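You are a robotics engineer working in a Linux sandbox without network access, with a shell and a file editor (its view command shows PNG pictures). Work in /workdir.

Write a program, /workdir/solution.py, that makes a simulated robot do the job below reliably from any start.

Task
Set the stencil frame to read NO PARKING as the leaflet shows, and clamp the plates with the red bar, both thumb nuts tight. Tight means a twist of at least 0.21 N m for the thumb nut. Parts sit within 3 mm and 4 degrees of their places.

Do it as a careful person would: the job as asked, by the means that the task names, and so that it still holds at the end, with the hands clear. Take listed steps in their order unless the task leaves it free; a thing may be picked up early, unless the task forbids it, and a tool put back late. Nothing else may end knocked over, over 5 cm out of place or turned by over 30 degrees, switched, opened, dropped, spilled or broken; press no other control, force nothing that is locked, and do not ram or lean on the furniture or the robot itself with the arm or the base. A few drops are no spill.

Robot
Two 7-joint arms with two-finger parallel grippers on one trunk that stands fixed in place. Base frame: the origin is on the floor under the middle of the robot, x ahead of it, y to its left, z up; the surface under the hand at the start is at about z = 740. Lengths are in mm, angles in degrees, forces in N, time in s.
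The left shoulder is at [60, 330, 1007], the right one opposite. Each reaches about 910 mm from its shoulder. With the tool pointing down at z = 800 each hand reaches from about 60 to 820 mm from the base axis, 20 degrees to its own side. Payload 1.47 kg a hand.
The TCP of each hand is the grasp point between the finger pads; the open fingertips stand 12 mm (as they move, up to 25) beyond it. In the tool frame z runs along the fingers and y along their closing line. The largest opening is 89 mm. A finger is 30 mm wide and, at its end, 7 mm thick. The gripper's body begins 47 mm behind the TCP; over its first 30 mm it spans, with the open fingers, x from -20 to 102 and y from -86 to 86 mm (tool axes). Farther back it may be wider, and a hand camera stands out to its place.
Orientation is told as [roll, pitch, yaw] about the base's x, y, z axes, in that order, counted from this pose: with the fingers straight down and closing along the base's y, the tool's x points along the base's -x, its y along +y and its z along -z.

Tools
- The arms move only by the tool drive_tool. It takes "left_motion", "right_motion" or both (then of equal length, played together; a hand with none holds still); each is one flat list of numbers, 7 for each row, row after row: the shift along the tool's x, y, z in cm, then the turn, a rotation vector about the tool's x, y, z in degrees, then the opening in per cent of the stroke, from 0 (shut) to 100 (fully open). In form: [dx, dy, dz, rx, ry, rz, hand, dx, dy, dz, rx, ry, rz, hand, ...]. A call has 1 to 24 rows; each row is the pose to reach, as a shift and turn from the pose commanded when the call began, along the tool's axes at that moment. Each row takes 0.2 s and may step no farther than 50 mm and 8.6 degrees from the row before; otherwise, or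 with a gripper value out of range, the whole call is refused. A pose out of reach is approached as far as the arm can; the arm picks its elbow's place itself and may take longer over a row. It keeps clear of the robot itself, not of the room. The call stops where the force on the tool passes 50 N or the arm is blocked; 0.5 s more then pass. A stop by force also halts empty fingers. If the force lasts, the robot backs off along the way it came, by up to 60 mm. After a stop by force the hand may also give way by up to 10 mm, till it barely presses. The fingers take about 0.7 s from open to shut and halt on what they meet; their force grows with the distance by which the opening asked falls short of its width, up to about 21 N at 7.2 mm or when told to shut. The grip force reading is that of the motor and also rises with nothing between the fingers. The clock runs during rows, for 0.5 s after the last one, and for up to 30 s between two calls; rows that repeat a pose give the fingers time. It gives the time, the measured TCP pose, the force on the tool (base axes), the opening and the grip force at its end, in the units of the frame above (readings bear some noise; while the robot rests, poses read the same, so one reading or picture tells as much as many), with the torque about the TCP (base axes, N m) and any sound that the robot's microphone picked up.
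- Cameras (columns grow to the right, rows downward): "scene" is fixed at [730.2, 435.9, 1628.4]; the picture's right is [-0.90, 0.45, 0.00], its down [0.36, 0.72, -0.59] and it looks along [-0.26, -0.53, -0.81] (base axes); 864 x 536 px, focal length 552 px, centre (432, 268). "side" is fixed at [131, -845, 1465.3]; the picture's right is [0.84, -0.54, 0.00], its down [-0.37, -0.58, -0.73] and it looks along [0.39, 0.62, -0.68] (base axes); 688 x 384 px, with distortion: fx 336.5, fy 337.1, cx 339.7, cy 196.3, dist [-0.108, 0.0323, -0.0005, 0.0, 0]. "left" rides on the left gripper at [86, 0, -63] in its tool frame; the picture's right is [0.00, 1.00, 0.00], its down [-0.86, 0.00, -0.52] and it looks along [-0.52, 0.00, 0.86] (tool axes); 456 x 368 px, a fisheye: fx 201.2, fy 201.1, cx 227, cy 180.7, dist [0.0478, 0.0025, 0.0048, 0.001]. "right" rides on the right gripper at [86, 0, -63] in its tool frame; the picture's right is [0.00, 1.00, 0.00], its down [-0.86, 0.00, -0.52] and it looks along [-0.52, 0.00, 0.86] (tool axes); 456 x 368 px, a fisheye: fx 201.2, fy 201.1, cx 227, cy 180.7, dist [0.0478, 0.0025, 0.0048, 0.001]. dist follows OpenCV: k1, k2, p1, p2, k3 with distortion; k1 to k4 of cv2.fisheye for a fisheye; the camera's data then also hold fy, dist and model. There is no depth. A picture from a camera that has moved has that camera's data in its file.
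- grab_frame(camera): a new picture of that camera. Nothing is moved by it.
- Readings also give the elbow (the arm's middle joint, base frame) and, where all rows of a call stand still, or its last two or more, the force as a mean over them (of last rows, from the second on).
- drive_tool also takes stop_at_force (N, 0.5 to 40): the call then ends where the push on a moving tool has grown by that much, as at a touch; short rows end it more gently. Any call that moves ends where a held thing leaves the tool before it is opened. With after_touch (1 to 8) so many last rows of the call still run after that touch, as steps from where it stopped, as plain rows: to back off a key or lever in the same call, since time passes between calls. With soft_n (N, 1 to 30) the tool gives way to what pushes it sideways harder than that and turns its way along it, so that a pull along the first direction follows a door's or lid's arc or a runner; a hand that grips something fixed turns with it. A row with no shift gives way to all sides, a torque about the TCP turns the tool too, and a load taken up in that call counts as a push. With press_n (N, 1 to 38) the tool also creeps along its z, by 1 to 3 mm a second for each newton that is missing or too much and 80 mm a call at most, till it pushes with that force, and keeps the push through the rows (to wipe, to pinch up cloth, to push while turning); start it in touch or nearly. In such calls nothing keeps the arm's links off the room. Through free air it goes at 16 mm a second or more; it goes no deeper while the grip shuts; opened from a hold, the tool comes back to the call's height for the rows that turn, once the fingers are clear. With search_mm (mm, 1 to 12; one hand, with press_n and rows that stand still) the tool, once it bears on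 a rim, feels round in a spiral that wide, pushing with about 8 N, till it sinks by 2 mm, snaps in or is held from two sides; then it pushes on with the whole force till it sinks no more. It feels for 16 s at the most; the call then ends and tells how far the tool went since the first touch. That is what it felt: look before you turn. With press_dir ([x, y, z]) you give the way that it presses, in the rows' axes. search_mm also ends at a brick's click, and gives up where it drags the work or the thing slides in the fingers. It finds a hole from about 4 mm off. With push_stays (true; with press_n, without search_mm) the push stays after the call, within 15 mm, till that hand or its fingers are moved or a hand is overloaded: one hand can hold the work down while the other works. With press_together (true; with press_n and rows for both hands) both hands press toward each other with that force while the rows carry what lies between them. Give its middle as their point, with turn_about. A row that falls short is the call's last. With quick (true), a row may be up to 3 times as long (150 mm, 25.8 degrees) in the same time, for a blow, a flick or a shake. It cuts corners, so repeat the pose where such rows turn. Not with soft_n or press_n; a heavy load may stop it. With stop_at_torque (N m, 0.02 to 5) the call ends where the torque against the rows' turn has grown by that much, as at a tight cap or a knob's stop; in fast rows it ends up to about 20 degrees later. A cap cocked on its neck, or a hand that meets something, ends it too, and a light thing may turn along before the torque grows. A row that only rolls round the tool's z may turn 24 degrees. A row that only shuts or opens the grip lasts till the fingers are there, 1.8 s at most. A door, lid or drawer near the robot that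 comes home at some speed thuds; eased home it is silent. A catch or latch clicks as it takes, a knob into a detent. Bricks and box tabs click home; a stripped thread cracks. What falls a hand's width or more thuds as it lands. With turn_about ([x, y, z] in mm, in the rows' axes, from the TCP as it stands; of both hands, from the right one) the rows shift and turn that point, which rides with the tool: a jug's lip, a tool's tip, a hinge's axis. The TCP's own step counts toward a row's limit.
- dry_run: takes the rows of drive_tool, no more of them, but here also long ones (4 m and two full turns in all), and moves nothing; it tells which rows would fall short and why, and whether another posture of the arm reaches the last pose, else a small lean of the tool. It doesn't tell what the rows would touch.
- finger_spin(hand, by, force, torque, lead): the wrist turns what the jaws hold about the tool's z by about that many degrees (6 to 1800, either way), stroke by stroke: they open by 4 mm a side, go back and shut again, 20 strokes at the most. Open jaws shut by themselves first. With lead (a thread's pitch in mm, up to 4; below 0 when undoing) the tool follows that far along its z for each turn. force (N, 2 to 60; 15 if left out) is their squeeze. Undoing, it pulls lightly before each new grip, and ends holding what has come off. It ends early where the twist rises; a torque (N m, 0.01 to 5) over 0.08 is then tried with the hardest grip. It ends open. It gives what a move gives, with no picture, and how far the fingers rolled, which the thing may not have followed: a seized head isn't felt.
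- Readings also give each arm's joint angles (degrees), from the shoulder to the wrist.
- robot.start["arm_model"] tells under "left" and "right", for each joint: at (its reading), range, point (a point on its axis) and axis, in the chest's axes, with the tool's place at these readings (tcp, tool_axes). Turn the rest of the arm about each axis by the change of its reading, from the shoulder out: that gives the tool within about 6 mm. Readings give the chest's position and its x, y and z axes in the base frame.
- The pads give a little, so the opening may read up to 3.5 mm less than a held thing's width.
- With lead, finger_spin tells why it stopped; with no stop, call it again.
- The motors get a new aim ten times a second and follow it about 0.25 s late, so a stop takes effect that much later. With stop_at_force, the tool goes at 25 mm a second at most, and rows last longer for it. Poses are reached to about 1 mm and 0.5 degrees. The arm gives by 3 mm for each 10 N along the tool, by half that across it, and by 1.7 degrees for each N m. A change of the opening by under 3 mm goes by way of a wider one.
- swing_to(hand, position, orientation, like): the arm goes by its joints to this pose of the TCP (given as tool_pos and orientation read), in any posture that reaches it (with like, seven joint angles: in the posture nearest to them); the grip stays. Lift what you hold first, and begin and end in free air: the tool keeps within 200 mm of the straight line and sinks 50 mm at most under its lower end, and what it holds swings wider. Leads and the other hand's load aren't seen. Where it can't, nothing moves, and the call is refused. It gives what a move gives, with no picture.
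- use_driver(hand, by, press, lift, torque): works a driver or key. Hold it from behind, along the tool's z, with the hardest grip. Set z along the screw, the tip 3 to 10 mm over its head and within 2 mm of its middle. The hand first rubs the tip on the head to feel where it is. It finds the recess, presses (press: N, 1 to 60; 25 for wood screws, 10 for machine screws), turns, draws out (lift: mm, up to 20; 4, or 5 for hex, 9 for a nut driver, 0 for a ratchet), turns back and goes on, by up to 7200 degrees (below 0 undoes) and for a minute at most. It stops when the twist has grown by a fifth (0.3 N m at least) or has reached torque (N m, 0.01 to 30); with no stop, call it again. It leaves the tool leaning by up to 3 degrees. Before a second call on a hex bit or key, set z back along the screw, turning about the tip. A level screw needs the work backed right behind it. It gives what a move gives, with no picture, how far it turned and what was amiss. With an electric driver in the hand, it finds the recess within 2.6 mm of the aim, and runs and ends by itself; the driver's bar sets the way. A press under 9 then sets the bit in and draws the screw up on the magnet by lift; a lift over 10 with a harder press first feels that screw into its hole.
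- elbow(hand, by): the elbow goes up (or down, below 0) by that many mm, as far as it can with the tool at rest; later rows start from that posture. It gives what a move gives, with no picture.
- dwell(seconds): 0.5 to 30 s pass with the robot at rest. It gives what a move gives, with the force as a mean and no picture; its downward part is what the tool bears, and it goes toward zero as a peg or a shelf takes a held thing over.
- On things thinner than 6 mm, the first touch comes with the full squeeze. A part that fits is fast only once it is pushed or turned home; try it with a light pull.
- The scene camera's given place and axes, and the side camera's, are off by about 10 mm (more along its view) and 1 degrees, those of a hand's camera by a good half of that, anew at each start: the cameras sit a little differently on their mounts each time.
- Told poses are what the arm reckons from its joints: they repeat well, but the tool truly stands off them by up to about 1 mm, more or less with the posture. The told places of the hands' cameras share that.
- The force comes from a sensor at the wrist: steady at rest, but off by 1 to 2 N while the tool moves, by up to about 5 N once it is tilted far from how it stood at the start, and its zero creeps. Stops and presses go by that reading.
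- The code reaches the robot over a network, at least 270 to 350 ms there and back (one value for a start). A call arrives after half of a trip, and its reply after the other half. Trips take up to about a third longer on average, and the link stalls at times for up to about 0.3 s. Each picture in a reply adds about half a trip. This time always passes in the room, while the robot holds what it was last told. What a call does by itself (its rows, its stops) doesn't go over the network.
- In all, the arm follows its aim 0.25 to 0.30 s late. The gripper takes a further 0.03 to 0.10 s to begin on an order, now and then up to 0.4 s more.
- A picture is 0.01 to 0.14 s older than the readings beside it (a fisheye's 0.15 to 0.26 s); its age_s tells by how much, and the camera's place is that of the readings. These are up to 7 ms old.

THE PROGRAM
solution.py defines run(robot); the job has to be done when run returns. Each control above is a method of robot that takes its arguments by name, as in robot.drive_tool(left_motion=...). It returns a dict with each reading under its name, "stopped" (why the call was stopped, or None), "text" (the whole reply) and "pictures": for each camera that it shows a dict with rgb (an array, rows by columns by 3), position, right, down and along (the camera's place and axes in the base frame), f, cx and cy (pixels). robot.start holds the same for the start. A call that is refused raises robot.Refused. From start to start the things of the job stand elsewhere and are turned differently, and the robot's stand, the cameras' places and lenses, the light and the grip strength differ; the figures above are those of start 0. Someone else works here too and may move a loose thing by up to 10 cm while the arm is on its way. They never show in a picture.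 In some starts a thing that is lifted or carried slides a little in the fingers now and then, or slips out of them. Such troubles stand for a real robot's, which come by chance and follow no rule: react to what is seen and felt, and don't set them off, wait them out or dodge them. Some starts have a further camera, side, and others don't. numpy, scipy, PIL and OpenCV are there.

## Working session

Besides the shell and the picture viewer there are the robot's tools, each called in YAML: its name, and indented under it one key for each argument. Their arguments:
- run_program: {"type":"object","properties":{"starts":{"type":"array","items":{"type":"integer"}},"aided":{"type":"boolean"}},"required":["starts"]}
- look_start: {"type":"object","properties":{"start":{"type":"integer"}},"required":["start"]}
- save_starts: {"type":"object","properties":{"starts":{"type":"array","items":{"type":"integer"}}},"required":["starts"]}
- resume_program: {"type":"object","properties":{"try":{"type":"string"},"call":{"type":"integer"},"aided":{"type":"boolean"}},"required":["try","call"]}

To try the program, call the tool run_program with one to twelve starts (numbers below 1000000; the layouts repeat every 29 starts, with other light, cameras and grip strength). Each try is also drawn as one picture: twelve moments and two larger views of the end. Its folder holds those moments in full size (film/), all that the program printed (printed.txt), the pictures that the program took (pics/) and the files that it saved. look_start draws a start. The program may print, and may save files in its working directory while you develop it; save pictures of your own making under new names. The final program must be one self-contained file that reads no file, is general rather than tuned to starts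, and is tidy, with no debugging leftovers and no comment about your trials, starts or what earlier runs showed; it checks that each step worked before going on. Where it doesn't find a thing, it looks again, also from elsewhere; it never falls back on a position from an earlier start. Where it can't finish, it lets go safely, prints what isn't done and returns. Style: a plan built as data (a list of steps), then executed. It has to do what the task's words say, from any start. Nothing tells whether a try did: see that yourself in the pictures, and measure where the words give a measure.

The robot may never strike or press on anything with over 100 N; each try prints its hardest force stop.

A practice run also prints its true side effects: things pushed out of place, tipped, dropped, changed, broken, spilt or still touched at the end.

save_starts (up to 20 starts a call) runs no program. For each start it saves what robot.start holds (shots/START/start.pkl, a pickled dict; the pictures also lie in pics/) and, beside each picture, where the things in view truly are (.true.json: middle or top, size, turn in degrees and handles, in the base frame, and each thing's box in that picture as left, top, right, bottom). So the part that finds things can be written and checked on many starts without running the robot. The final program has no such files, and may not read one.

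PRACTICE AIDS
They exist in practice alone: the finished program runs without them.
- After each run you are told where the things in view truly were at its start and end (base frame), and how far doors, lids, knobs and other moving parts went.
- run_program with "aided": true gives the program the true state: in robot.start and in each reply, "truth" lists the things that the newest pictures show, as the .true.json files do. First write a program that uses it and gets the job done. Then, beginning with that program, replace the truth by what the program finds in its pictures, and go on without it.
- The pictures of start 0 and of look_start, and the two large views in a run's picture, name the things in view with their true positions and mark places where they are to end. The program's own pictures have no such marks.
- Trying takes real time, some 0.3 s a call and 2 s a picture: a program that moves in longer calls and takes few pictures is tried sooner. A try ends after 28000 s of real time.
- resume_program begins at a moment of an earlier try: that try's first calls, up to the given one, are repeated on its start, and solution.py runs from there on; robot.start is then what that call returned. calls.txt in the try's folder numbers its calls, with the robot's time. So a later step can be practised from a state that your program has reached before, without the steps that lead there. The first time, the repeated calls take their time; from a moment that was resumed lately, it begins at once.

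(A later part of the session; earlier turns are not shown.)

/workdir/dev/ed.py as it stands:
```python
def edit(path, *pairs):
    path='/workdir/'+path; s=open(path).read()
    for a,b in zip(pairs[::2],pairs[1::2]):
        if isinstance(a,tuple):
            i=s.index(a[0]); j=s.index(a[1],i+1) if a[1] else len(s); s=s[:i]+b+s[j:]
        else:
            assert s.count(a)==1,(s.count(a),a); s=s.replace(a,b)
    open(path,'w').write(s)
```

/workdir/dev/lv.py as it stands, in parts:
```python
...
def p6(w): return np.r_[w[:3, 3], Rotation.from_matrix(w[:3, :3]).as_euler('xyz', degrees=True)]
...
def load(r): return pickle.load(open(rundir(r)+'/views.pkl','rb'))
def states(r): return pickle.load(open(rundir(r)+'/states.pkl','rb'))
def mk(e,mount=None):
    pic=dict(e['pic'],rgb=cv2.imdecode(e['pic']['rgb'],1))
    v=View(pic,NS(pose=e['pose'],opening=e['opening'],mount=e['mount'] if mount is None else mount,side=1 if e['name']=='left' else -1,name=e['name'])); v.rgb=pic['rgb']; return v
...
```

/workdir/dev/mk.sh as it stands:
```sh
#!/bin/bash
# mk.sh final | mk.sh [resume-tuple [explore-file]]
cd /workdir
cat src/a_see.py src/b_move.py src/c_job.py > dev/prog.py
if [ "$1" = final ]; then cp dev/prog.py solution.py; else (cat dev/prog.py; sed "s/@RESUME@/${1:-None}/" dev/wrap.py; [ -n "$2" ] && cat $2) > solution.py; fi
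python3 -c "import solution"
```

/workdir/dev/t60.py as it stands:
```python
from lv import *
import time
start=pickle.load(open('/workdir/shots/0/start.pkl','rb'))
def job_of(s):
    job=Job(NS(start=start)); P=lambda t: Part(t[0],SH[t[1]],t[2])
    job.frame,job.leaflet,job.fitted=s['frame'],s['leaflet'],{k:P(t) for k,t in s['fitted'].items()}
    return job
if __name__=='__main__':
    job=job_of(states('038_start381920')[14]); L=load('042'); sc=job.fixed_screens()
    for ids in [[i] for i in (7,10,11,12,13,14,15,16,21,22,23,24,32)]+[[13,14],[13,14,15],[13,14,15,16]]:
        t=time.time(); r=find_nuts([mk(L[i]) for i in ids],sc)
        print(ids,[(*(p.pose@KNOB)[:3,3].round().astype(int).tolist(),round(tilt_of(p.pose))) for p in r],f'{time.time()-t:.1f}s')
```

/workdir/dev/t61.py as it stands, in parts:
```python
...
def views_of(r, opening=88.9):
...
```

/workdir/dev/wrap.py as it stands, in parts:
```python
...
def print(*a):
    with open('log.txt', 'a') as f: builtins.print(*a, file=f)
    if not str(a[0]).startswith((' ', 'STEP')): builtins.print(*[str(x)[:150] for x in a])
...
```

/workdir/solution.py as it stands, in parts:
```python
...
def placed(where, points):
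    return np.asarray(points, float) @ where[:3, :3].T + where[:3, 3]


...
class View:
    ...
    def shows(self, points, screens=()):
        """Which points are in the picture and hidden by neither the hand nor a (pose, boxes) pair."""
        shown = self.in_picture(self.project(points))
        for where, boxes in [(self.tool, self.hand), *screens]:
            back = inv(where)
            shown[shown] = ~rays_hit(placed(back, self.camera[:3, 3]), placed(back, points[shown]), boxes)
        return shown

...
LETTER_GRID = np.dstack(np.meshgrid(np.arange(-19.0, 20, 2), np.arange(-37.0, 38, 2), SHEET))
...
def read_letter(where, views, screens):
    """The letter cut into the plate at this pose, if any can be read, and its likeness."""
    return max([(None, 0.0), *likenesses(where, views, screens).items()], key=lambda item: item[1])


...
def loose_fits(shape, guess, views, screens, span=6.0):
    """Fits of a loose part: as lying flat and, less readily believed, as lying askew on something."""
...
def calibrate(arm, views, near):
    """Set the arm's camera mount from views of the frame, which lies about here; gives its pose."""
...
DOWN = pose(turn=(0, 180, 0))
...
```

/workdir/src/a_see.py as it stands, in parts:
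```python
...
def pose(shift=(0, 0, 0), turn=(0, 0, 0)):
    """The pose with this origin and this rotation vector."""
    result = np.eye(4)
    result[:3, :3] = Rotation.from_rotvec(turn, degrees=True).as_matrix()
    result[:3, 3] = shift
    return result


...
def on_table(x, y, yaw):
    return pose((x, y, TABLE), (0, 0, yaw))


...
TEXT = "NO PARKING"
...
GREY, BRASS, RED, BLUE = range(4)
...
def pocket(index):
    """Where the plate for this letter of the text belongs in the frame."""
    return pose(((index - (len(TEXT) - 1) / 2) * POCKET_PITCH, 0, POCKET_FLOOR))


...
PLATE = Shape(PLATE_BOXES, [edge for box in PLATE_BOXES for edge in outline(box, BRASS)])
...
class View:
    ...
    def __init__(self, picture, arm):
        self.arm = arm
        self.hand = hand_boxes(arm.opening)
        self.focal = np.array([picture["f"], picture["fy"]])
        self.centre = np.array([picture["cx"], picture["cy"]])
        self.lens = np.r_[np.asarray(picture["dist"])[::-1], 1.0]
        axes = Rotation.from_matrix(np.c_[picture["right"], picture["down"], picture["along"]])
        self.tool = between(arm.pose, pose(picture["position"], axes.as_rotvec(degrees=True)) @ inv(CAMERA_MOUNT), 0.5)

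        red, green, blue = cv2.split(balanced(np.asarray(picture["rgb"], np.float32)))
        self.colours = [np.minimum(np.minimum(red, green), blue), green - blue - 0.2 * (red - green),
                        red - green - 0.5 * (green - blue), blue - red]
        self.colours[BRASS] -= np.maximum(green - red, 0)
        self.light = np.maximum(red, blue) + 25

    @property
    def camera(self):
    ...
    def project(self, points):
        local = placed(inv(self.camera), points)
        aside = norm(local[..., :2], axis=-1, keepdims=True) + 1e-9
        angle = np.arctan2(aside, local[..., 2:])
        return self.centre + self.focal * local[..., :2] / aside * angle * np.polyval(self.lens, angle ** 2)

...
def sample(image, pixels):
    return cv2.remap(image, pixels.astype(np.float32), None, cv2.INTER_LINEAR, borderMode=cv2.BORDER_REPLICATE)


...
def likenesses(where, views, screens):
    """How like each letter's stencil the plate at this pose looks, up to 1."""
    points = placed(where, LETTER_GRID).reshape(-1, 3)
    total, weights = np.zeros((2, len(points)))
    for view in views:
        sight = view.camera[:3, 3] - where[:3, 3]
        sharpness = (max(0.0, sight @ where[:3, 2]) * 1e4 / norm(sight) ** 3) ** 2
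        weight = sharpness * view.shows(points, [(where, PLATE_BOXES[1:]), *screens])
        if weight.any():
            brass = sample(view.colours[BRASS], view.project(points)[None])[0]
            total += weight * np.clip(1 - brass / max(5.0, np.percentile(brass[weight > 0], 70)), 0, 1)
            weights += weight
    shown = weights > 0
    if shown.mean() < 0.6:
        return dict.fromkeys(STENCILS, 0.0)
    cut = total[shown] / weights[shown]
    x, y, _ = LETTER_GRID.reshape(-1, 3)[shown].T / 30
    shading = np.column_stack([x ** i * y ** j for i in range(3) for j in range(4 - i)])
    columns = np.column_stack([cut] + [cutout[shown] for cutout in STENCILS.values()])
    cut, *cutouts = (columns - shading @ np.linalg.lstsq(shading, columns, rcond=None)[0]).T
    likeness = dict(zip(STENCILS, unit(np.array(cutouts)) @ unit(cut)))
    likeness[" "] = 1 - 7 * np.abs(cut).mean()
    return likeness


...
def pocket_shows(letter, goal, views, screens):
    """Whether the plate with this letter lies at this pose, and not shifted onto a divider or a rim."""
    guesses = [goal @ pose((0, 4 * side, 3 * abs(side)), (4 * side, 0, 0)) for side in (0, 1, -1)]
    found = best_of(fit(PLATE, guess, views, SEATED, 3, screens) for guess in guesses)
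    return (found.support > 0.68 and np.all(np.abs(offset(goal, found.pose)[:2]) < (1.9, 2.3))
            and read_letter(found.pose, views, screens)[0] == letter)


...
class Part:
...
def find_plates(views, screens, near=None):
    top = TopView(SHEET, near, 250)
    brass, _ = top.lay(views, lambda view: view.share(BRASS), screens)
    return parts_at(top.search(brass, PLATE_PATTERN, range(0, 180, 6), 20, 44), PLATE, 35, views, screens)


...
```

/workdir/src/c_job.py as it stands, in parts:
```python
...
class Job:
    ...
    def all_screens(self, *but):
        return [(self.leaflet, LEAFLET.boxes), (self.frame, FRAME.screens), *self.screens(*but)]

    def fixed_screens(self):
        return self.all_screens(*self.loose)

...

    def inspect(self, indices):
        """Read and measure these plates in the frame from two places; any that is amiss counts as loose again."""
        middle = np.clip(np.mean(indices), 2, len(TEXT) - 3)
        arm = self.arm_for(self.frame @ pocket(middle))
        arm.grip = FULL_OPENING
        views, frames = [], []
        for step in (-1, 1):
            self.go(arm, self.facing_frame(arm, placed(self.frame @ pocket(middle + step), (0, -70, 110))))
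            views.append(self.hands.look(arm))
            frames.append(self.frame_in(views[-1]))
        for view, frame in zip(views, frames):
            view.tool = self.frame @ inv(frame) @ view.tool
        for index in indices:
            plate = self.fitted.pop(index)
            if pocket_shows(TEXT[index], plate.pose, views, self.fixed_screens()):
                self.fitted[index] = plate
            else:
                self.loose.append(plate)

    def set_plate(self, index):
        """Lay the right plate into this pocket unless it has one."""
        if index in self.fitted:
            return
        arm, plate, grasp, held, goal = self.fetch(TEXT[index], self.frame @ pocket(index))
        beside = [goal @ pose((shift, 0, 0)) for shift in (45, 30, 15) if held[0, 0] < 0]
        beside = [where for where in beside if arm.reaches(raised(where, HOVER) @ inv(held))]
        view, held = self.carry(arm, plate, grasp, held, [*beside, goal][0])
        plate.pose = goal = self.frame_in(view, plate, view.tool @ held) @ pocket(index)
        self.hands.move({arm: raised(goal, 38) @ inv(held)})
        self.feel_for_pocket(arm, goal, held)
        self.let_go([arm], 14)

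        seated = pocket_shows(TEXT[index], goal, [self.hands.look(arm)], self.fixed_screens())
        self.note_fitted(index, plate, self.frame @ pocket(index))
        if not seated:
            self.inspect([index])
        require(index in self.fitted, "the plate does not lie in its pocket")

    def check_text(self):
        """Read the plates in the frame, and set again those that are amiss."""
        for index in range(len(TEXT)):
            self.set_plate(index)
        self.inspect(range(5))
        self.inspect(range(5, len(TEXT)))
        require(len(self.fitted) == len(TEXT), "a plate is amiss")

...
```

View /workdir/v/a.png

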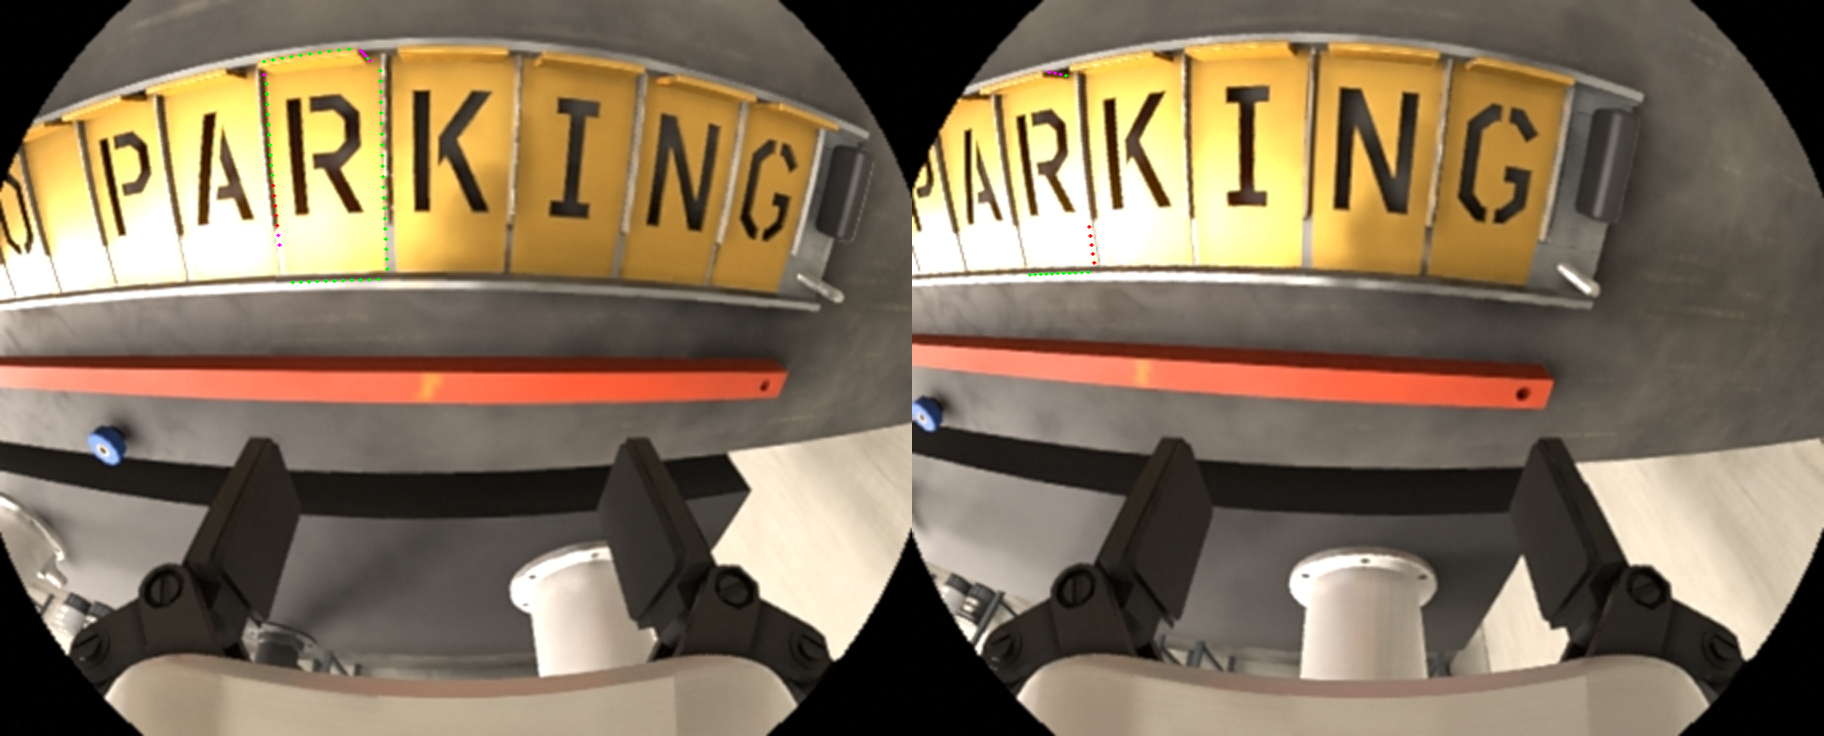

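```bash
cd /workdir/dev; python3 - <<'E'
from ed import edit
edit('src/a_see.py','''        self.light = np.maximum(red, blue) + 25
''','''        self.light = np.maximum(red, blue) + 25
        self.glare = np.clip((np.asarray(picture["rgb"], np.float32)[..., :2].min(-1) - 215) / 25, 0, 1)
''','''            brass = sample(view.colours[BRASS], view.project(points)[None])[0]
            total += weight * np.clip(1 - brass / max(5.0, np.percentile(brass[weight > 0], 70)), 0, 1)
''','''            brass, glare = (sample(image, view.project(points)[None])[0] for image in (view.colours[BRASS], view.glare))
            total += weight * np.clip(1 - glare - brass / max(5.0, np.percentile(brass[weight > 0], 70)), 0, 1)
''')
edit('src/c_job.py','''    def inspect(self, indices):
        """Read and measure these plates in the frame from two places; any that is amiss counts as loose again."""
''','''    def doubtful(self, indices):
        """Read and measure these plates in the frame from two places; gives those that seem amiss."""
''','''        for index in indices:
            plate = self.fitted.pop(index)
            if pocket_shows(TEXT[index], plate.pose, views, self.fixed_screens()):
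                self.fitted[index] = plate
            else:
                self.loose.append(plate)
''','''        plates = {index: self.fitted[index] for index in indices}
        return [index for index, plate in plates.items()
                if not pocket_shows(TEXT[index], plate.pose, views, self.all_screens(plate, *self.loose))]

    def inspect(self, index):
        """Look closely at one plate in the frame; if it is amiss, it counts as loose again."""
        if self.doubtful([index]):
            self.loose.append(self.fitted.pop(index))
''','self.inspect([index])','self.inspect(index)','''        self.inspect(range(5))
        self.inspect(range(5, len(TEXT)))
''','''        for index in self.doubtful(range(5)) + self.doubtful(range(5, len(TEXT))):
            self.inspect(index)
''')
E
cd ..; dev/mk.sh final; awk 'length>120' solution.py; cd dev; cat > t71.py <<'E'
from t60 import *
L=load('049_start87000'); job=Job(NS(start=start)); job.leaflet=on_table(760,-164,-80)@pose((0,0,2),(62,0,0))
import prog
rl=prog.read_letter; got=[]
def spy(*a): r=rl(*a); got.append(f'{r[0]}{r[1]:.2f}'); return r
prog.read_letter=spy
for ids,idx in (((48,49),range(5,10)),((56,57),range(5,10)),((46,47),range(5)),((54,55),range(5))):
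    job.frame=on_table(388,-145.2,-92.07); job.fitted={i:Part(TEXT[i],PLATE,job.frame@pocket(i)) for i in range(10)}
    it=iter(ids); job.go=lambda *a:None; job.hands.look=lambda arm: mk(L[next(it)]); got.clear()
    print(job.doubtful(idx),got)
it=iter((48,49)); job.inspect(6); print(len(job.fitted))
it=iter((46,47,48,49)); job.check_text()
for r in ('047_start58019','047_start58028'):
    s=states(r)[0]; print(sorted(p.name for p in find_plates([mk(e) for e in load(r)[2:10]],job_of(s).fixed_screens())))
job.fitted={}; print(sorted(p.name for p in find_plates([mk(e) for e in L[2:10]],job.fixed_screens())))
E
timeout 80 python3 t71.py; cd ..; cp solution.py bak/final_050.py; cp -r src bak/src_050
```

```text
[] ['R0.71', 'K0.88', 'I0.96', 'N0.98', 'G0.97']
[] ['R0.80', 'K0.87', 'I0.96', 'N0.97', 'G0.98']
[] ['N0.89', 'O0.94', ' 0.90', 'P0.97', 'A0.94']
[] ['N0.86', 'O0.88', ' 0.86', 'P0.97', 'A0.93']
10
[' ', 'A', 'G', 'I', 'K', 'N', 'N', 'O', 'P', 'R']
[' ', 'A', 'G', 'I', 'K', 'N', 'N', 'O', 'P', 'R']
[' ', 'A', 'G', 'I', 'K', 'N', 'N', 'O', 'P', 'R']
```

run_program:
  starts: [87002,87004,87007,87009,87011,87014,87017,87020,87025,87027]

```text
start 87002: the program ran to its end; ended at 1014 s after 326 calls; force stops 0; side effects: none; picture: runs/050_start87002/film.png
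truly, at the start (base frame, mm): stencil frame middle [524.0, 24.0, 758.0], turned -90.0 degrees; letter n plate middle [646.0, 239.0, 750.0], turned -107.0 degrees; letter o plate middle [668.0, -105.0, 750.0], turned -87.0 degrees; blank plate middle [659.0, 89.0, 750.0], turned -95.0 degrees; letter p plate middle [379.0, 344.0, 750.0], turned 72.0 degrees; letter a plate middle [403.0, -433.0, 750.0], turned -176.0 degrees; letter r plate middle [758.0, 394.0, 750.0], turned -102.0 degrees; letter k plate middle [692.0, -209.0, 750.0], turned 139.0 degrees; letter i plate middle [511.0, -463.0, 750.0], turned 127.0 degrees; letter n plate middle [789.0, -332.0, 750.0], turned -29.0 degrees; letter g plate middle [671.0, -4.0, 750.0], turned 54.0 degrees; clamp bar middle [378.0, -1.0, 748.0], turned -86.0 degrees; thumb nut middle [528.0, 423.0, 749.0], turned -28.0 degrees; thumb nut middle [628.0, -336.0, 749.0], turned 52.0 degrees
truly, at the end (base frame, mm): stencil frame middle [521.0, 23.0, 758.0], turned -89.0 degrees; letter n plate middle [517.0, 253.0, 755.0], turned -89.0 degrees; letter o plate middle [518.0, 202.0, 755.0], turned -89.0 degrees; blank plate middle [519.0, 150.0, 755.0], turned -89.0 degrees; letter p plate middle [520.0, 100.0, 755.0], turned -90.0 degrees; letter a plate middle [521.0, 49.0, 755.0], turned -89.0 degrees; letter r plate middle [521.0, -2.0, 755.0], turned -90.0 degrees; letter k plate middle [523.0, -53.0, 755.0], turned -89.0 degrees; letter i plate middle [522.0, -104.0, 755.0], turned -89.0 degrees; letter n plate middle [524.0, -155.0, 755.0], turned -89.0 degrees; letter g plate middle [525.0, -206.0, 755.0], turned -89.0 degrees; clamp bar middle [487.0, 22.0, 755.0], turned -89.0 degrees; thumb nut middle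 [483.0, 294.0, 772.0], turned -139.0 degrees; thumb nut middle [491.0, -248.0, 772.0], turned -163.0 degrees
set plate 6, 'R': the part does not lie where it was seen
set plate 10, 'G': the move was stopped: stopped in row 14 (right hand): the held thing left the tool; the commanded pose is now the measured one
set plate 10, 'G': the part does not lie where it was seen
The frame reads NO PARKING and is clamped.

start 87004: the program ran to its end; ended at 871 s after 283 calls; force stops 0; side effects: none; picture: runs/050_start87004/film.png
truly, at the start (base frame, mm): stencil frame middle [516.0, -124.0, 758.0], turned -88.0 degrees; letter n plate middle [520.0, 331.0, 750.0], turned -108.0 degrees; letter o plate middle [661.0, -313.0, 750.0], turned -93.0 degrees; blank plate middle [654.0, -27.0, 750.0], turned -59.0 degrees; letter p plate middle [662.0, 228.0, 750.0], turned -114.0 degrees; letter a plate middle [686.0, -439.0, 750.0], turned -92.0 degrees; letter r plate middle [692.0, 85.0, 750.0], turned -54.0 degrees; letter k plate middle [655.0, -123.0, 750.0], turned -81.0 degrees; letter i plate middle [385.0, -484.0, 750.0], turned 119.0 degrees; letter n plate middle [631.0, -562.0, 750.0], turned -42.0 degrees; letter g plate middle [643.0, -202.0, 750.0], turned -89.0 degrees; clamp bar middle [421.0, -73.0, 748.0], turned -90.0 degrees; thumb nut middle [350.0, 3.0, 749.0], turned -17.0 degrees; thumb nut middle [539.0, -605.0, 749.0], turned 150.0 degrees
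truly, at the end (base frame, mm): stencil frame middle [513.0, -125.0, 758.0], turned -88.0 degrees; letter n plate middle [506.0, 105.0, 755.0], turned -88.0 degrees; letter o plate middle [508.0, 54.0, 755.0], turned -88.0 degrees; blank plate middle [510.0, 3.0, 755.0], turned -88.0 degrees; letter p plate middle [511.0, -49.0, 755.0], turned -88.0 degrees; letter a plate middle [513.0, -100.0, 755.0], turned -88.0 degrees; letter r plate middle [515.0, -150.0, 755.0], turned -88.0 degrees; letter k plate middle [517.0, -201.0, 755.0], turned -88.0 degrees; letter i plate middle [518.0, -253.0, 755.0], turned -88.0 degrees; letter n plate middle [520.0, -303.0, 755.0], turned -88.0 degrees; letter g plate middle [521.0, -354.0, 755.0], turned -88.0 degrees; clamp bar middle [481.0, -125.0, 755.0], turned -88.0 degrees; thumb nut middle [470.0, 145.0, 772.0], turned -61.0 degrees; thumb nut middle [489.0, -397.0, 772.0], turned 88.0 degrees
set plate 2, 'O': the part does not lie where it was seen
The frame reads NO PARKING and is clamped.

start 87007: the program ran to its end; ended at 953 s after 299 calls; force stops 0; side effects: none; picture: runs/050_start87007/film.png
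truly, at the start (base frame, mm): stencil frame middle [408.0, -100.0, 758.0], turned -90.0 degrees; letter n plate middle [570.0, 114.0, 750.0], turned -90.0 degrees; letter o plate middle [530.0, -270.0, 750.0], turned 92.0 degrees; blank plate middle [564.0, 47.0, 750.0], turned -84.0 degrees; letter p plate middle [373.0, 304.0, 750.0], turned -60.0 degrees; letter a plate middle [588.0, -350.0, 750.0], turned 111.0 degrees; letter r plate middle [558.0, 291.0, 750.0], turned 17.0 degrees; letter k plate middle [540.0, -44.0, 750.0], turned 61.0 degrees; letter i plate middle [340.0, -552.0, 750.0], turned -97.0 degrees; letter n plate middle [525.0, -458.0, 750.0], turned -145.0 degrees; letter g plate middle [562.0, -147.0, 750.0], turned -122.0 degrees; clamp bar middle [272.0, -129.0, 748.0], turned 82.0 degrees; thumb nut middle [617.0, 185.0, 749.0], turned -112.0 degrees; thumb nut middle [294.0, -470.0, 749.0], turned 112.0 degrees; leaflet middle [777.0, -216.0, 873.0], turned -92.0 degrees
truly, at the end (base frame, mm): stencil frame middle [407.0, -100.0, 758.0], turned -90.0 degrees; letter n plate middle [407.0, 129.0, 755.0], turned -90.0 degrees; letter o plate middle [406.0, 78.0, 755.0], turned -90.0 degrees; blank plate middle [407.0, 28.0, 755.0], turned -90.0 degrees; letter p plate middle [407.0, -23.0, 755.0], turned -90.0 degrees; letter a plate middle [406.0, -74.0, 755.0], turned -90.0 degrees; letter r plate middle [407.0, -126.0, 755.0], turned -90.0 degrees; letter k plate middle [407.0, -176.0, 755.0], turned -90.0 degrees; letter i plate middle [407.0, -228.0, 755.0], turned -90.0 degrees; letter n plate middle [407.0, -278.0, 755.0], turned -90.0 degrees; letter g plate middle [407.0, -329.0, 755.0], turned -90.0 degrees; clamp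 bar middle [373.0, -100.0, 755.0], turned 90.0 degrees; thumb nut middle [372.0, 171.0, 772.0], turned 15.0 degrees; thumb nut middle [373.0, -371.0, 772.0], turned 56.0 degrees
set plate 6, 'R': the move was stopped: stopped in row 14 (left hand): the held thing left the tool; the commanded pose is now the measured one
set plate 6, 'R': the part does not lie where it was seen
set plate 6, 'R': the move was stopped: stopped in row 1 (left hand): the held thing left the tool; the commanded pose is now the measured one
The frame reads NO PARKING and is clamped.

start 87009: the program ran to its end; ended at 885 s after 300 calls; force stops 0; side effects: none; picture: runs/050_start87009/film.png
truly, at the start (base frame, mm): stencil frame middle [471.0, -35.0, 758.0], turned -87.0 degrees; letter n plate middle [641.0, 92.0, 750.0], turned -105.0 degrees; letter o plate middle [606.0, -221.0, 750.0], turned -74.0 degrees; blank plate middle [665.0, 325.0, 750.0], turned 72.0 degrees; letter p plate middle [422.0, 360.0, 750.0], turned -2.0 degrees; letter a plate middle [724.0, -318.0, 750.0], turned -115.0 degrees; letter r plate middle [629.0, 209.0, 750.0], turned -111.0 degrees; letter k plate middle [635.0, 5.0, 750.0], turned -87.0 degrees; letter i plate middle [395.0, -464.0, 750.0], turned 24.0 degrees; letter n plate middle [764.0, -442.0, 750.0], turned 82.0 degrees; letter g plate middle [611.0, -70.0, 750.0], turned -82.0 degrees; clamp bar middle [361.0, -24.0, 748.0], turned 93.0 degrees; thumb nut middle [513.0, 419.0, 749.0], turned 32.0 degrees; thumb nut middle [486.0, -407.0, 749.0], turned -153.0 degrees
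truly, at the end (base frame, mm): stencil frame middle [471.0, -34.0, 758.0], turned -87.0 degrees; letter n plate middle [459.0, 195.0, 755.0], turned -87.0 degrees; letter o plate middle [461.0, 144.0, 755.0], turned -87.0 degrees; blank plate middle [464.0, 93.0, 755.0], turned -87.0 degrees; letter p plate middle [466.0, 42.0, 755.0], turned -87.0 degrees; letter a plate middle [470.0, -9.0, 755.0], turned -87.0 degrees; letter r plate middle [473.0, -60.0, 755.0], turned -87.0 degrees; letter k plate middle [475.0, -111.0, 755.0], turned -87.0 degrees; letter i plate middle [479.0, -162.0, 755.0], turned -87.0 degrees; letter n plate middle [482.0, -213.0, 755.0], turned -87.0 degrees; letter g plate middle [485.0, -263.0, 755.0], turned -87.0 degrees; clamp bar middle [437.0, -36.0, 755.0], turned 93.0 degrees; thumb nut middle [422.0, 234.0, 772.0], turned -52.0 degrees; thumb nut middle [452.0, -307.0, 772.0], turned 162.0 degrees
set plate 2, 'O': the move was stopped: stopped in row 2 (right hand): the held thing left the tool; the commanded pose is now the measured one
set plate 2, 'O': the part does not lie where it was seen
set plate 5, 'A': the part does not lie where it was seen
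The frame reads NO PARKING and is clamped.

start 87011: the program ran to its end; ended at 980 s after 276 calls; force stops 0; side effects: none; picture: runs/050_start87011/film.png
truly, at the start (base frame, mm): stencil frame middle [512.0, 73.0, 758.0], turned -88.0 degrees; letter n plate middle [666.0, 292.0, 750.0], turned -111.0 degrees; letter o plate middle [652.0, -144.0, 750.0], turned -36.0 degrees; blank plate middle [666.0, 194.0, 750.0], turned -65.0 degrees; letter p plate middle [557.0, 480.0, 750.0], turned 41.0 degrees; letter a plate middle [546.0, -318.0, 750.0], turned 125.0 degrees; letter r plate middle [680.0, 429.0, 750.0], turned -30.0 degrees; letter k plate middle [673.0, 109.0, 750.0], turned -98.0 degrees; letter i plate middle [739.0, -315.0, 750.0], turned -58.0 degrees; letter n plate middle [526.0, -433.0, 750.0], turned 115.0 degrees; letter g plate middle [656.0, 11.0, 750.0], turned -112.0 degrees; clamp bar middle [394.0, 128.0, 748.0], turned -92.0 degrees; thumb nut middle [505.0, 398.0, 749.0], turned -95.0 degrees; thumb nut middle [389.0, -230.0, 749.0], turned 7.0 degrees
truly, at the end (base frame, mm): stencil frame middle [509.0, 72.0, 758.0], turned -88.0 degrees; letter n plate middle [501.0, 302.0, 755.0], turned -88.0 degrees; letter o plate middle [503.0, 250.0, 755.0], turned -88.0 degrees; blank plate middle [505.0, 200.0, 755.0], turned -88.0 degrees; letter p plate middle [507.0, 148.0, 755.0], turned -88.0 degrees; letter a plate middle [509.0, 98.0, 755.0], turned -88.0 degrees; letter r plate middle [511.0, 46.0, 755.0], turned -88.0 degrees; letter k plate middle [513.0, -4.0, 755.0], turned -88.0 degrees; letter i plate middle [515.0, -55.0, 755.0], turned -88.0 degrees; letter n plate middle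 [516.0, -106.0, 755.0], turned -88.0 degrees; letter g plate middle [518.0, -157.0, 755.0], turned -88.0 degrees; clamp bar middle [476.0, 71.0, 755.0], turned -88.0 degrees; thumb nut middle [466.0, 342.0, 772.0], turned 166.0 degrees; thumb nut middle [485.0, -200.0, 772.0], turned -69.0 degrees
The frame reads NO PARKING and is clamped.

start 87014: the program ran to its end; ended at 944 s after 308 calls; force stops 0; side effects: none; picture: runs/050_start87014/film.png
truly, at the start (base frame, mm): stencil frame middle [503.0, -63.0, 758.0], turned -86.0 degrees; letter n plate middle [704.0, 174.0, 750.0], turned -95.0 degrees; letter o plate middle [646.0, -264.0, 750.0], turned -170.0 degrees; blank plate middle [696.0, 84.0, 750.0], turned -97.0 degrees; letter p plate middle [527.0, 311.0, 750.0], turned -76.0 degrees; letter a plate middle [670.0, -399.0, 750.0], turned 164.0 degrees; letter r plate middle [695.0, 291.0, 750.0], turned -174.0 degrees; letter k plate middle [638.0, 11.0, 750.0], turned -94.0 degrees; letter i plate middle [526.0, -495.0, 750.0], turned -14.0 degrees; letter n plate middle [771.0, -333.0, 750.0], turned 75.0 degrees; letter g plate middle [650.0, -85.0, 750.0], turned -66.0 degrees; clamp bar middle [393.0, -85.0, 748.0], turned -92.0 degrees; thumb nut middle [348.0, 318.0, 749.0], turned 20.0 degrees; thumb nut middle [339.0, -196.0, 749.0], turned -31.0 degrees; leaflet middle [893.0, -2.0, 873.0], turned -82.0 degrees
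truly, at the end (base frame, mm): stencil frame middle [502.0, -62.0, 758.0], turned -86.0 degrees; letter n plate middle [487.0, 168.0, 755.0], turned -86.0 degrees; letter o plate middle [491.0, 117.0, 755.0], turned -86.0 degrees; blank plate middle [494.0, 65.0, 755.0], turned -86.0 degrees; letter p plate middle [498.0, 15.0, 755.0], turned -86.0 degrees; letter a plate middle [501.0, -36.0, 755.0], turned -86.0 degrees; letter r plate middle [504.0, -88.0, 755.0], turned -86.0 degrees; letter k plate middle [508.0, -138.0, 755.0], turned -86.0 degrees; letter i plate middle [511.0, -189.0, 755.0], turned -86.0 degrees; letter n plate middle [514.0, -240.0, 755.0], turned -86.0 degrees; letter g plate middle [517.0, -291.0, 755.0], turned -86.0 degrees; clamp bar middle [469.0, -64.0, 755.0], turned -86.0 degrees; thumb nut middle [451.0, 207.0, 772.0], turned -74.0 degrees; thumb nut middle [486.0, -334.0, 772.0], turned -152.0 degrees
set plate 2, 'O': the move was stopped: stopped in row 9 (right hand): the held thing left the tool; the commanded pose is now the measured one
set plate 2, 'O': the part does not lie where it was seen
The frame reads NO PARKING and is clamped.

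start 87017: the program ran to its end; ended at 447 s after 175 calls; force stops 0; side effects: none; picture: runs/050_start87017/film.png
truly, at the start (base frame, mm): stencil frame middle [539.0, -145.0, 758.0], turned -94.0 degrees; letter n plate middle [791.0, 225.0, 750.0], turned -57.0 degrees; letter o plate middle [695.0, -264.0, 750.0], turned -110.0 degrees; blank plate middle [738.0, 37.0, 750.0], turned 0.0 degrees; letter p plate middle [545.0, 256.0, 750.0], turned 144.0 degrees; letter a plate middle [693.0, -366.0, 750.0], turned 116.0 degrees; letter r plate middle [710.0, 341.0, 750.0], turned -114.0 degrees; letter k plate middle [693.0, -48.0, 750.0], turned -90.0 degrees; letter i plate middle [531.0, -579.0, 750.0], turned -171.0 degrees; letter n plate middle [770.0, -467.0, 750.0], turned 87.0 degrees; letter g plate middle [704.0, -127.0, 750.0], turned 106.0 degrees; clamp bar middle [428.0, -35.0, 748.0], turned -90.0 degrees; thumb nut middle [657.0, 122.0, 749.0], turned 43.0 degrees; thumb nut middle [450.0, -558.0, 749.0], turned -61.0 degrees
truly, at the end (base frame, mm): stencil frame middle [539.0, -145.0, 758.0], turned -94.0 degrees; letter n plate middle [555.0, 85.0, 755.0], turned -94.0 degrees; letter o plate middle [551.0, 33.0, 755.0], turned -94.0 degrees; blank plate middle [548.0, -18.0, 755.0], turned -94.0 degrees; letter p plate middle [544.0, -68.0, 755.0], turned -94.0 degrees; letter a plate middle [541.0, -119.0, 755.0], turned -94.0 degrees; letter r plate middle [792.0, 331.0, 750.0], turned -118.0 degrees; letter k plate middle [693.0, -48.0, 750.0], turned -90.0 degrees; letter i plate middle [531.0, -579.0, 750.0], turned -171.0 degrees; letter n plate middle [770.0, -467.0, 750.0], turned 87.0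 degrees; letter g plate middle [704.0, -127.0, 750.0], turned 106.0 degrees; clamp bar middle [428.0, -35.0, 748.0], turned -90.0 degrees; thumb nut middle [657.0, 122.0, 749.0], turned 43.0 degrees; thumb nut middle [450.0, -558.0, 749.0], turned -61.0 degrees; line paint can middle [1038.0, 420.0, 855.0], turned -70.0 degrees; line paint can middle [1008.0, 500.0, 855.0], turned -79.0 degrees
set plate 6, 'R': the fingers closed on nothing
set plate 6, 'R': the part does not lie where it was seen
set plate 6, 'R': the part does not lie where it was seen
set plate 6, 'R': the part does not lie where it was seen
set plate 6, 'R': the part does not lie where it was seen
set plate 6, 'R': the part does not lie where it was seen
set plate 6, 'R': the part does not lie where it was seen
set plate 6, 'R': the part does not lie where it was seen
set plate 6, 'R': the part does not lie where it was seen
set plate 6, 'R': the part does not lie where it was seen
set plate 6, 'R': the part does not lie where it was seen
set plate 6, 'R': the part does not lie where it was seen
set plate 6, 'R': the part does not lie where it was seen
set plate 6, 'R': the part does not lie where it was seen
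set plate 6, 'R': the part does not lie where it was seen
set plate 6, 'R': the part does not lie where it was seen
set plate 6, 'R': the part does not lie where it was seen
set plate 6, 'R': the part does not lie where it was seen
set plate 6, 'R': the part does not lie where it was seen
set plate 6, 'R': the part does not lie where it was seen
Not done: set plate 6, 'R'; set plate 7, 'K'; set plate 8, 'I'; set plate 9, 'N'; set plate 10, 'G'; check the text; lay the bar over the studs; set the first nut on its stud; run the first nut down; set the second nut on its stud; run the second nut down; tighten the first nut; tighten the second nut; check that the first nut is still tight; check that the second nut is still tight; take the hands away

start 87020: the program ran to its end; ended at 903 s after 289 calls; force stops 0; side effects: none; picture: runs/050_start87020/film.png
truly, at the start (base frame, mm): stencil frame middle [443.0, -22.0, 758.0], turned -86.0 degrees; letter n plate middle [450.0, 425.0, 750.0], turned 124.0 degrees; letter o plate middle [627.0, -165.0, 750.0], turned -94.0 degrees; blank plate middle [621.0, 165.0, 750.0], turned 12.0 degrees; letter p plate middle [321.0, 348.0, 750.0], turned 37.0 degrees; letter a plate middle [661.0, -411.0, 750.0], turned -137.0 degrees; letter r plate middle [623.0, 369.0, 750.0], turned -153.0 degrees; letter k plate middle [604.0, 57.0, 750.0], turned -103.0 degrees; letter i plate middle [465.0, -440.0, 750.0], turned -33.0 degrees; letter n plate middle [652.0, -269.0, 750.0], turned -75.0 degrees; letter g plate middle [609.0, -50.0, 750.0], turned 74.0 degrees; clamp bar middle [326.0, -8.0, 748.0], turned -90.0 degrees; thumb nut middle [460.0, 331.0, 749.0], turned 65.0 degrees; thumb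 nut middle [279.0, -188.0, 749.0], turned 32.0 degrees
truly, at the end (base frame, mm): stencil frame middle [442.0, -21.0, 758.0], turned -86.0 degrees; letter n plate middle [425.0, 207.0, 755.0], turned -86.0 degrees; letter o plate middle [428.0, 157.0, 755.0], turned -86.0 degrees; blank plate middle [433.0, 105.0, 755.0], turned -86.0 degrees; letter p plate middle [437.0, 55.0, 755.0], turned -86.0 degrees; letter a plate middle [440.0, 5.0, 755.0], turned -86.0 degrees; letter r plate middle [443.0, -47.0, 755.0], turned -86.0 degrees; letter k plate middle [447.0, -98.0, 755.0], turned -86.0 degrees; letter i plate middle [452.0, -148.0, 755.0], turned -86.0 degrees; letter n plate middle [455.0, -200.0, 755.0], turned -86.0 degrees; letter g plate middle [459.0, -250.0, 755.0], turned -86.0 degrees; clamp bar middle [409.0, -24.0, 755.0], turned -86.0 degrees; thumb nut middle [388.0, 246.0, 772.0], turned -30.0 degrees; thumb nut middle [428.0, -294.0, 772.0], turned -76.0 degrees
set plate 3, ' ': the move was stopped: stopped in row 2 (left hand): the held thing left the tool; the commanded pose is now the measured one
set plate 3, ' ': the part does not lie where it was seen
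The frame reads NO PARKING and is clamped.

start 87025: the program ran to its end; ended at 852 s after 279 calls; force stops 0; side effects: none; picture: runs/050_start87025/film.png
truly, at the start (base frame, mm): stencil frame middle [496.0, -141.0, 758.0], turned -89.0 degrees; letter n plate middle [666.0, 75.0, 750.0], turned -179.0 degrees; letter o plate middle [691.0, -256.0, 750.0], turned -91.0 degrees; blank plate middle [643.0, -23.0, 750.0], turned -75.0 degrees; letter p plate middle [585.0, 234.0, 750.0], turned -171.0 degrees; letter a plate middle [707.0, -533.0, 750.0], turned -135.0 degrees; letter r plate middle [764.0, 106.0, 750.0], turned -23.0 degrees; letter k plate middle [628.0, -175.0, 750.0], turned -87.0 degrees; letter i plate middle [386.0, -610.0, 750.0], turned -81.0 degrees; letter n plate middle [591.0, -538.0, 750.0], turned -1.0 degrees; letter g plate middle [641.0, -400.0, 750.0], turned 90.0 degrees; clamp bar middle [382.0, -151.0, 748.0], turned -95.0 degrees; thumb nut middle [432.0, 255.0, 749.0], turned -53.0 degrees; thumb nut middle [516.0, -506.0, 749.0], turned 111.0 degrees
truly, at the end (base frame, mm): stencil frame middle [495.0, -141.0, 758.0], turned -88.0 degrees; letter n plate middle [489.0, 89.0, 755.0], turned -88.0 degrees; letter o plate middle [490.0, 38.0, 755.0], turned -89.0 degrees; blank plate middle [492.0, -14.0, 755.0], turned -88.0 degrees; letter p plate middle [493.0, -64.0, 755.0], turned -88.0 degrees; letter a plate middle [495.0, -115.0, 755.0], turned -88.0 degrees; letter r plate middle [496.0, -166.0, 755.0], turned -88.0 degrees; letter k plate middle [497.0, -217.0, 755.0], turned -89.0 degrees; letter i plate middle [498.0, -268.0, 755.0], turned -89.0 degrees; letter n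 plate middle [500.0, -319.0, 755.0], turned -88.0 degrees; letter g plate middle [501.0, -370.0, 755.0], turned -89.0 degrees; clamp bar middle [461.0, -141.0, 755.0], turned -89.0 degrees; thumb nut middle [453.0, 129.0, 772.0], turned 137.0 degrees; thumb nut middle [468.0, -412.0, 772.0], turned 68.0 degrees
The frame reads NO PARKING and is clamped.

start 87027: the program ran to its end; ended at 879 s after 274 calls; force stops 0; side effects: none; picture: runs/050_start87027/film.png
truly, at the start (base frame, mm): stencil frame middle [459.0, -114.0, 758.0], turned -92.0 degrees; letter n plate middle [618.0, 163.0, 750.0], turned 109.0 degrees; letter o plate middle [634.0, -254.0, 750.0], turned -65.0 degrees; blank plate middle [632.0, 23.0, 750.0], turned -99.0 degrees; letter p plate middle [378.0, 341.0, 750.0], turned 108.0 degrees; letter a plate middle [586.0, -400.0, 750.0], turned 29.0 degrees; letter r plate middle [619.0, 285.0, 750.0], turned 41.0 degrees; letter k plate middle [593.0, -48.0, 750.0], turned -90.0 degrees; letter i plate middle [359.0, -517.0, 750.0], turned 104.0 degrees; letter n plate middle [581.0, -549.0, 750.0], turned 61.0 degrees; letter g plate middle [586.0, -131.0, 750.0], turned 1.0 degrees; clamp bar middle [344.0, -58.0, 748.0], turned -92.0 degrees; thumb nut middle [288.0, 78.0, 749.0], turned -103.0 degrees; thumb nut middle [441.0, -486.0, 749.0], turned -19.0 degrees; leaflet middle [823.0, -117.0, 873.0], turned -97.0 degrees
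truly, at the end (base frame, mm): stencil frame middle [456.0, -114.0, 758.0], turned -92.0 degrees; letter n plate middle [464.0, 115.0, 755.0], turned -92.0 degrees; letter o plate middle [461.0, 64.0, 755.0], turned -92.0 degrees; blank plate middle [461.0, 14.0, 755.0], turned -92.0 degrees; letter p plate middle [459.0, -37.0, 755.0], turned -92.0 degrees; letter a plate middle [457.0, -89.0, 755.0], turned -92.0 degrees; letter r plate middle [456.0, -140.0, 755.0], turned -91.0 degrees; letter k plate middle [454.0, -190.0, 755.0], turned -92.0 degrees; letter i plate middle [453.0, -241.0, 755.0], turned -91.0 degrees; letter n plate middle [451.0, -293.0, 755.0], turned -92.0 degrees; letter g plate middle [450.0, -343.0, 755.0], turned -92.0 degrees; clamp bar middle [423.0, -114.0, 755.0], turned -92.0 degrees; thumb nut middle [430.0, 158.0, 772.0], turned -125.0 degrees; thumb nut middle [414.0, -384.0, 772.0], turned -89.0 degrees
The frame reads NO PARKING and is clamped.
```

```bash
cd /workdir; cmp solution.py bak/final_050.py && cmp solution.py runs/050_start87027/solution.py && echo same; grep -nE "open\(|pickle|truth" solution.py; cd dev; cat > t72.py <<'E'
from t61 import *
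L=views_of('050_start87017')
for e in L[24:34]: print(e['n'],e['name'],p6(e['pose']@DOWN))
cv2.imwrite('/workdir/v/a.png',np.vstack([np.hstack([cv2.imdecode(e['pic']['rgb'],1)[...,::-1] for e in L[a:a+4]]) for a in (25,29)]))
E
timeout 40 python3 t72.py
```

```text
same
116 right [ 583.65 -122.32  823.12    0.06    0.12  -93.94]
118 left [748.78 325.86 819.01  -0.04   4.66  66.33]
126 left [748.6  324.26 814.09   0.04  -0.06 156.19]
129 left [699.71 342.2  909.89   0.03   0.07 157.43]
132 left [822.94 316.51 817.     0.12  25.08 152.16]
134 left [699.69 332.77 909.9   -0.23  -0.07 153.3 ]
136 left [823.04 315.86 816.56  -0.11  24.89 152.06]
139 left [699.64 332.81 909.75  -0.2    0.17 153.24]
141 left [823.16 316.   816.91  -0.03  24.84 151.96]
143 left [700.   332.07 909.62  -0.18  -0.01 153.31]
```

View /workdir/v/a.png

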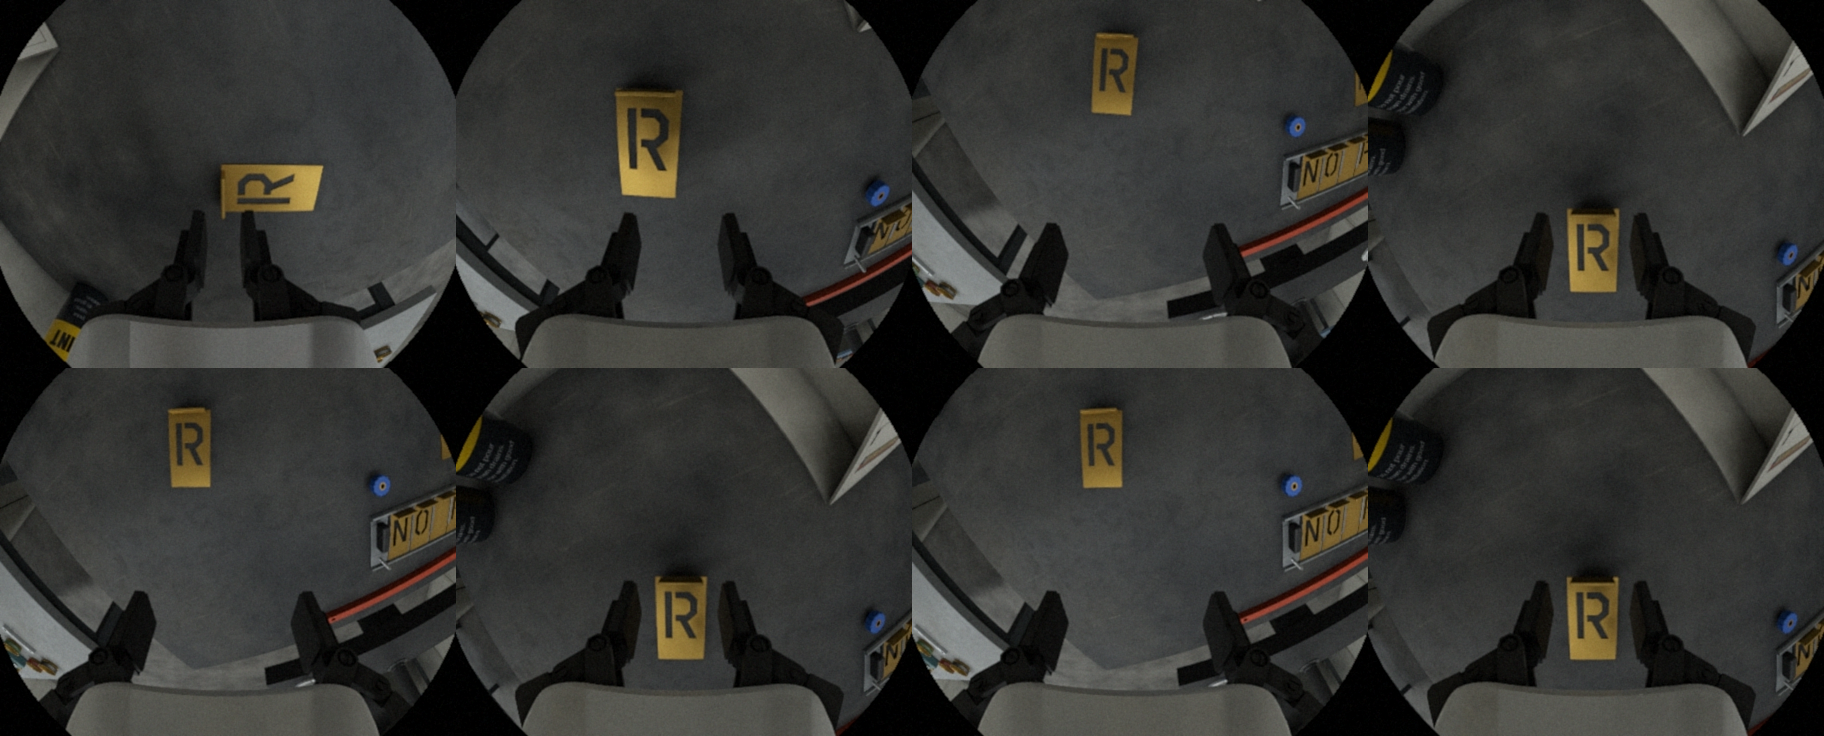

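```bash
cd /workdir/dev; cat > t73.py <<'E'
from t61 import *
L=views_of('050_start87017'); vs=[mk(e) for e in L[2:6]]; arm=vs[0].arm
for v in vs: v.arm=arm
calibrate(arm,vs,on_table(539,-145,-94))
for i in (28,30):
    L[i]['opening']=52; v=mk(L[i],arm.mount); f=loose_fits(PLATE,on_table(792,331,-118),[v],[])[0]
    print(f.support,f.in_view,'letter share shown',v.shows(placed(f.pose,LETTER_GRID).reshape(-1,3)).mean(),read_letter(f.pose,[v],[]))
E
timeout 45 python3 t73.py; cd ..; cmp solution.py bak/final_050.py && echo unchanged
```

```text
0.9636363636363636 55 letter share shown 0.8921052631578947 ('R', np.float64(0.586093130709855))
0.9636363636363636 55 letter share shown 0.8947368421052632 ('N', np.float64(0.5478911543232571))
unchanged
```

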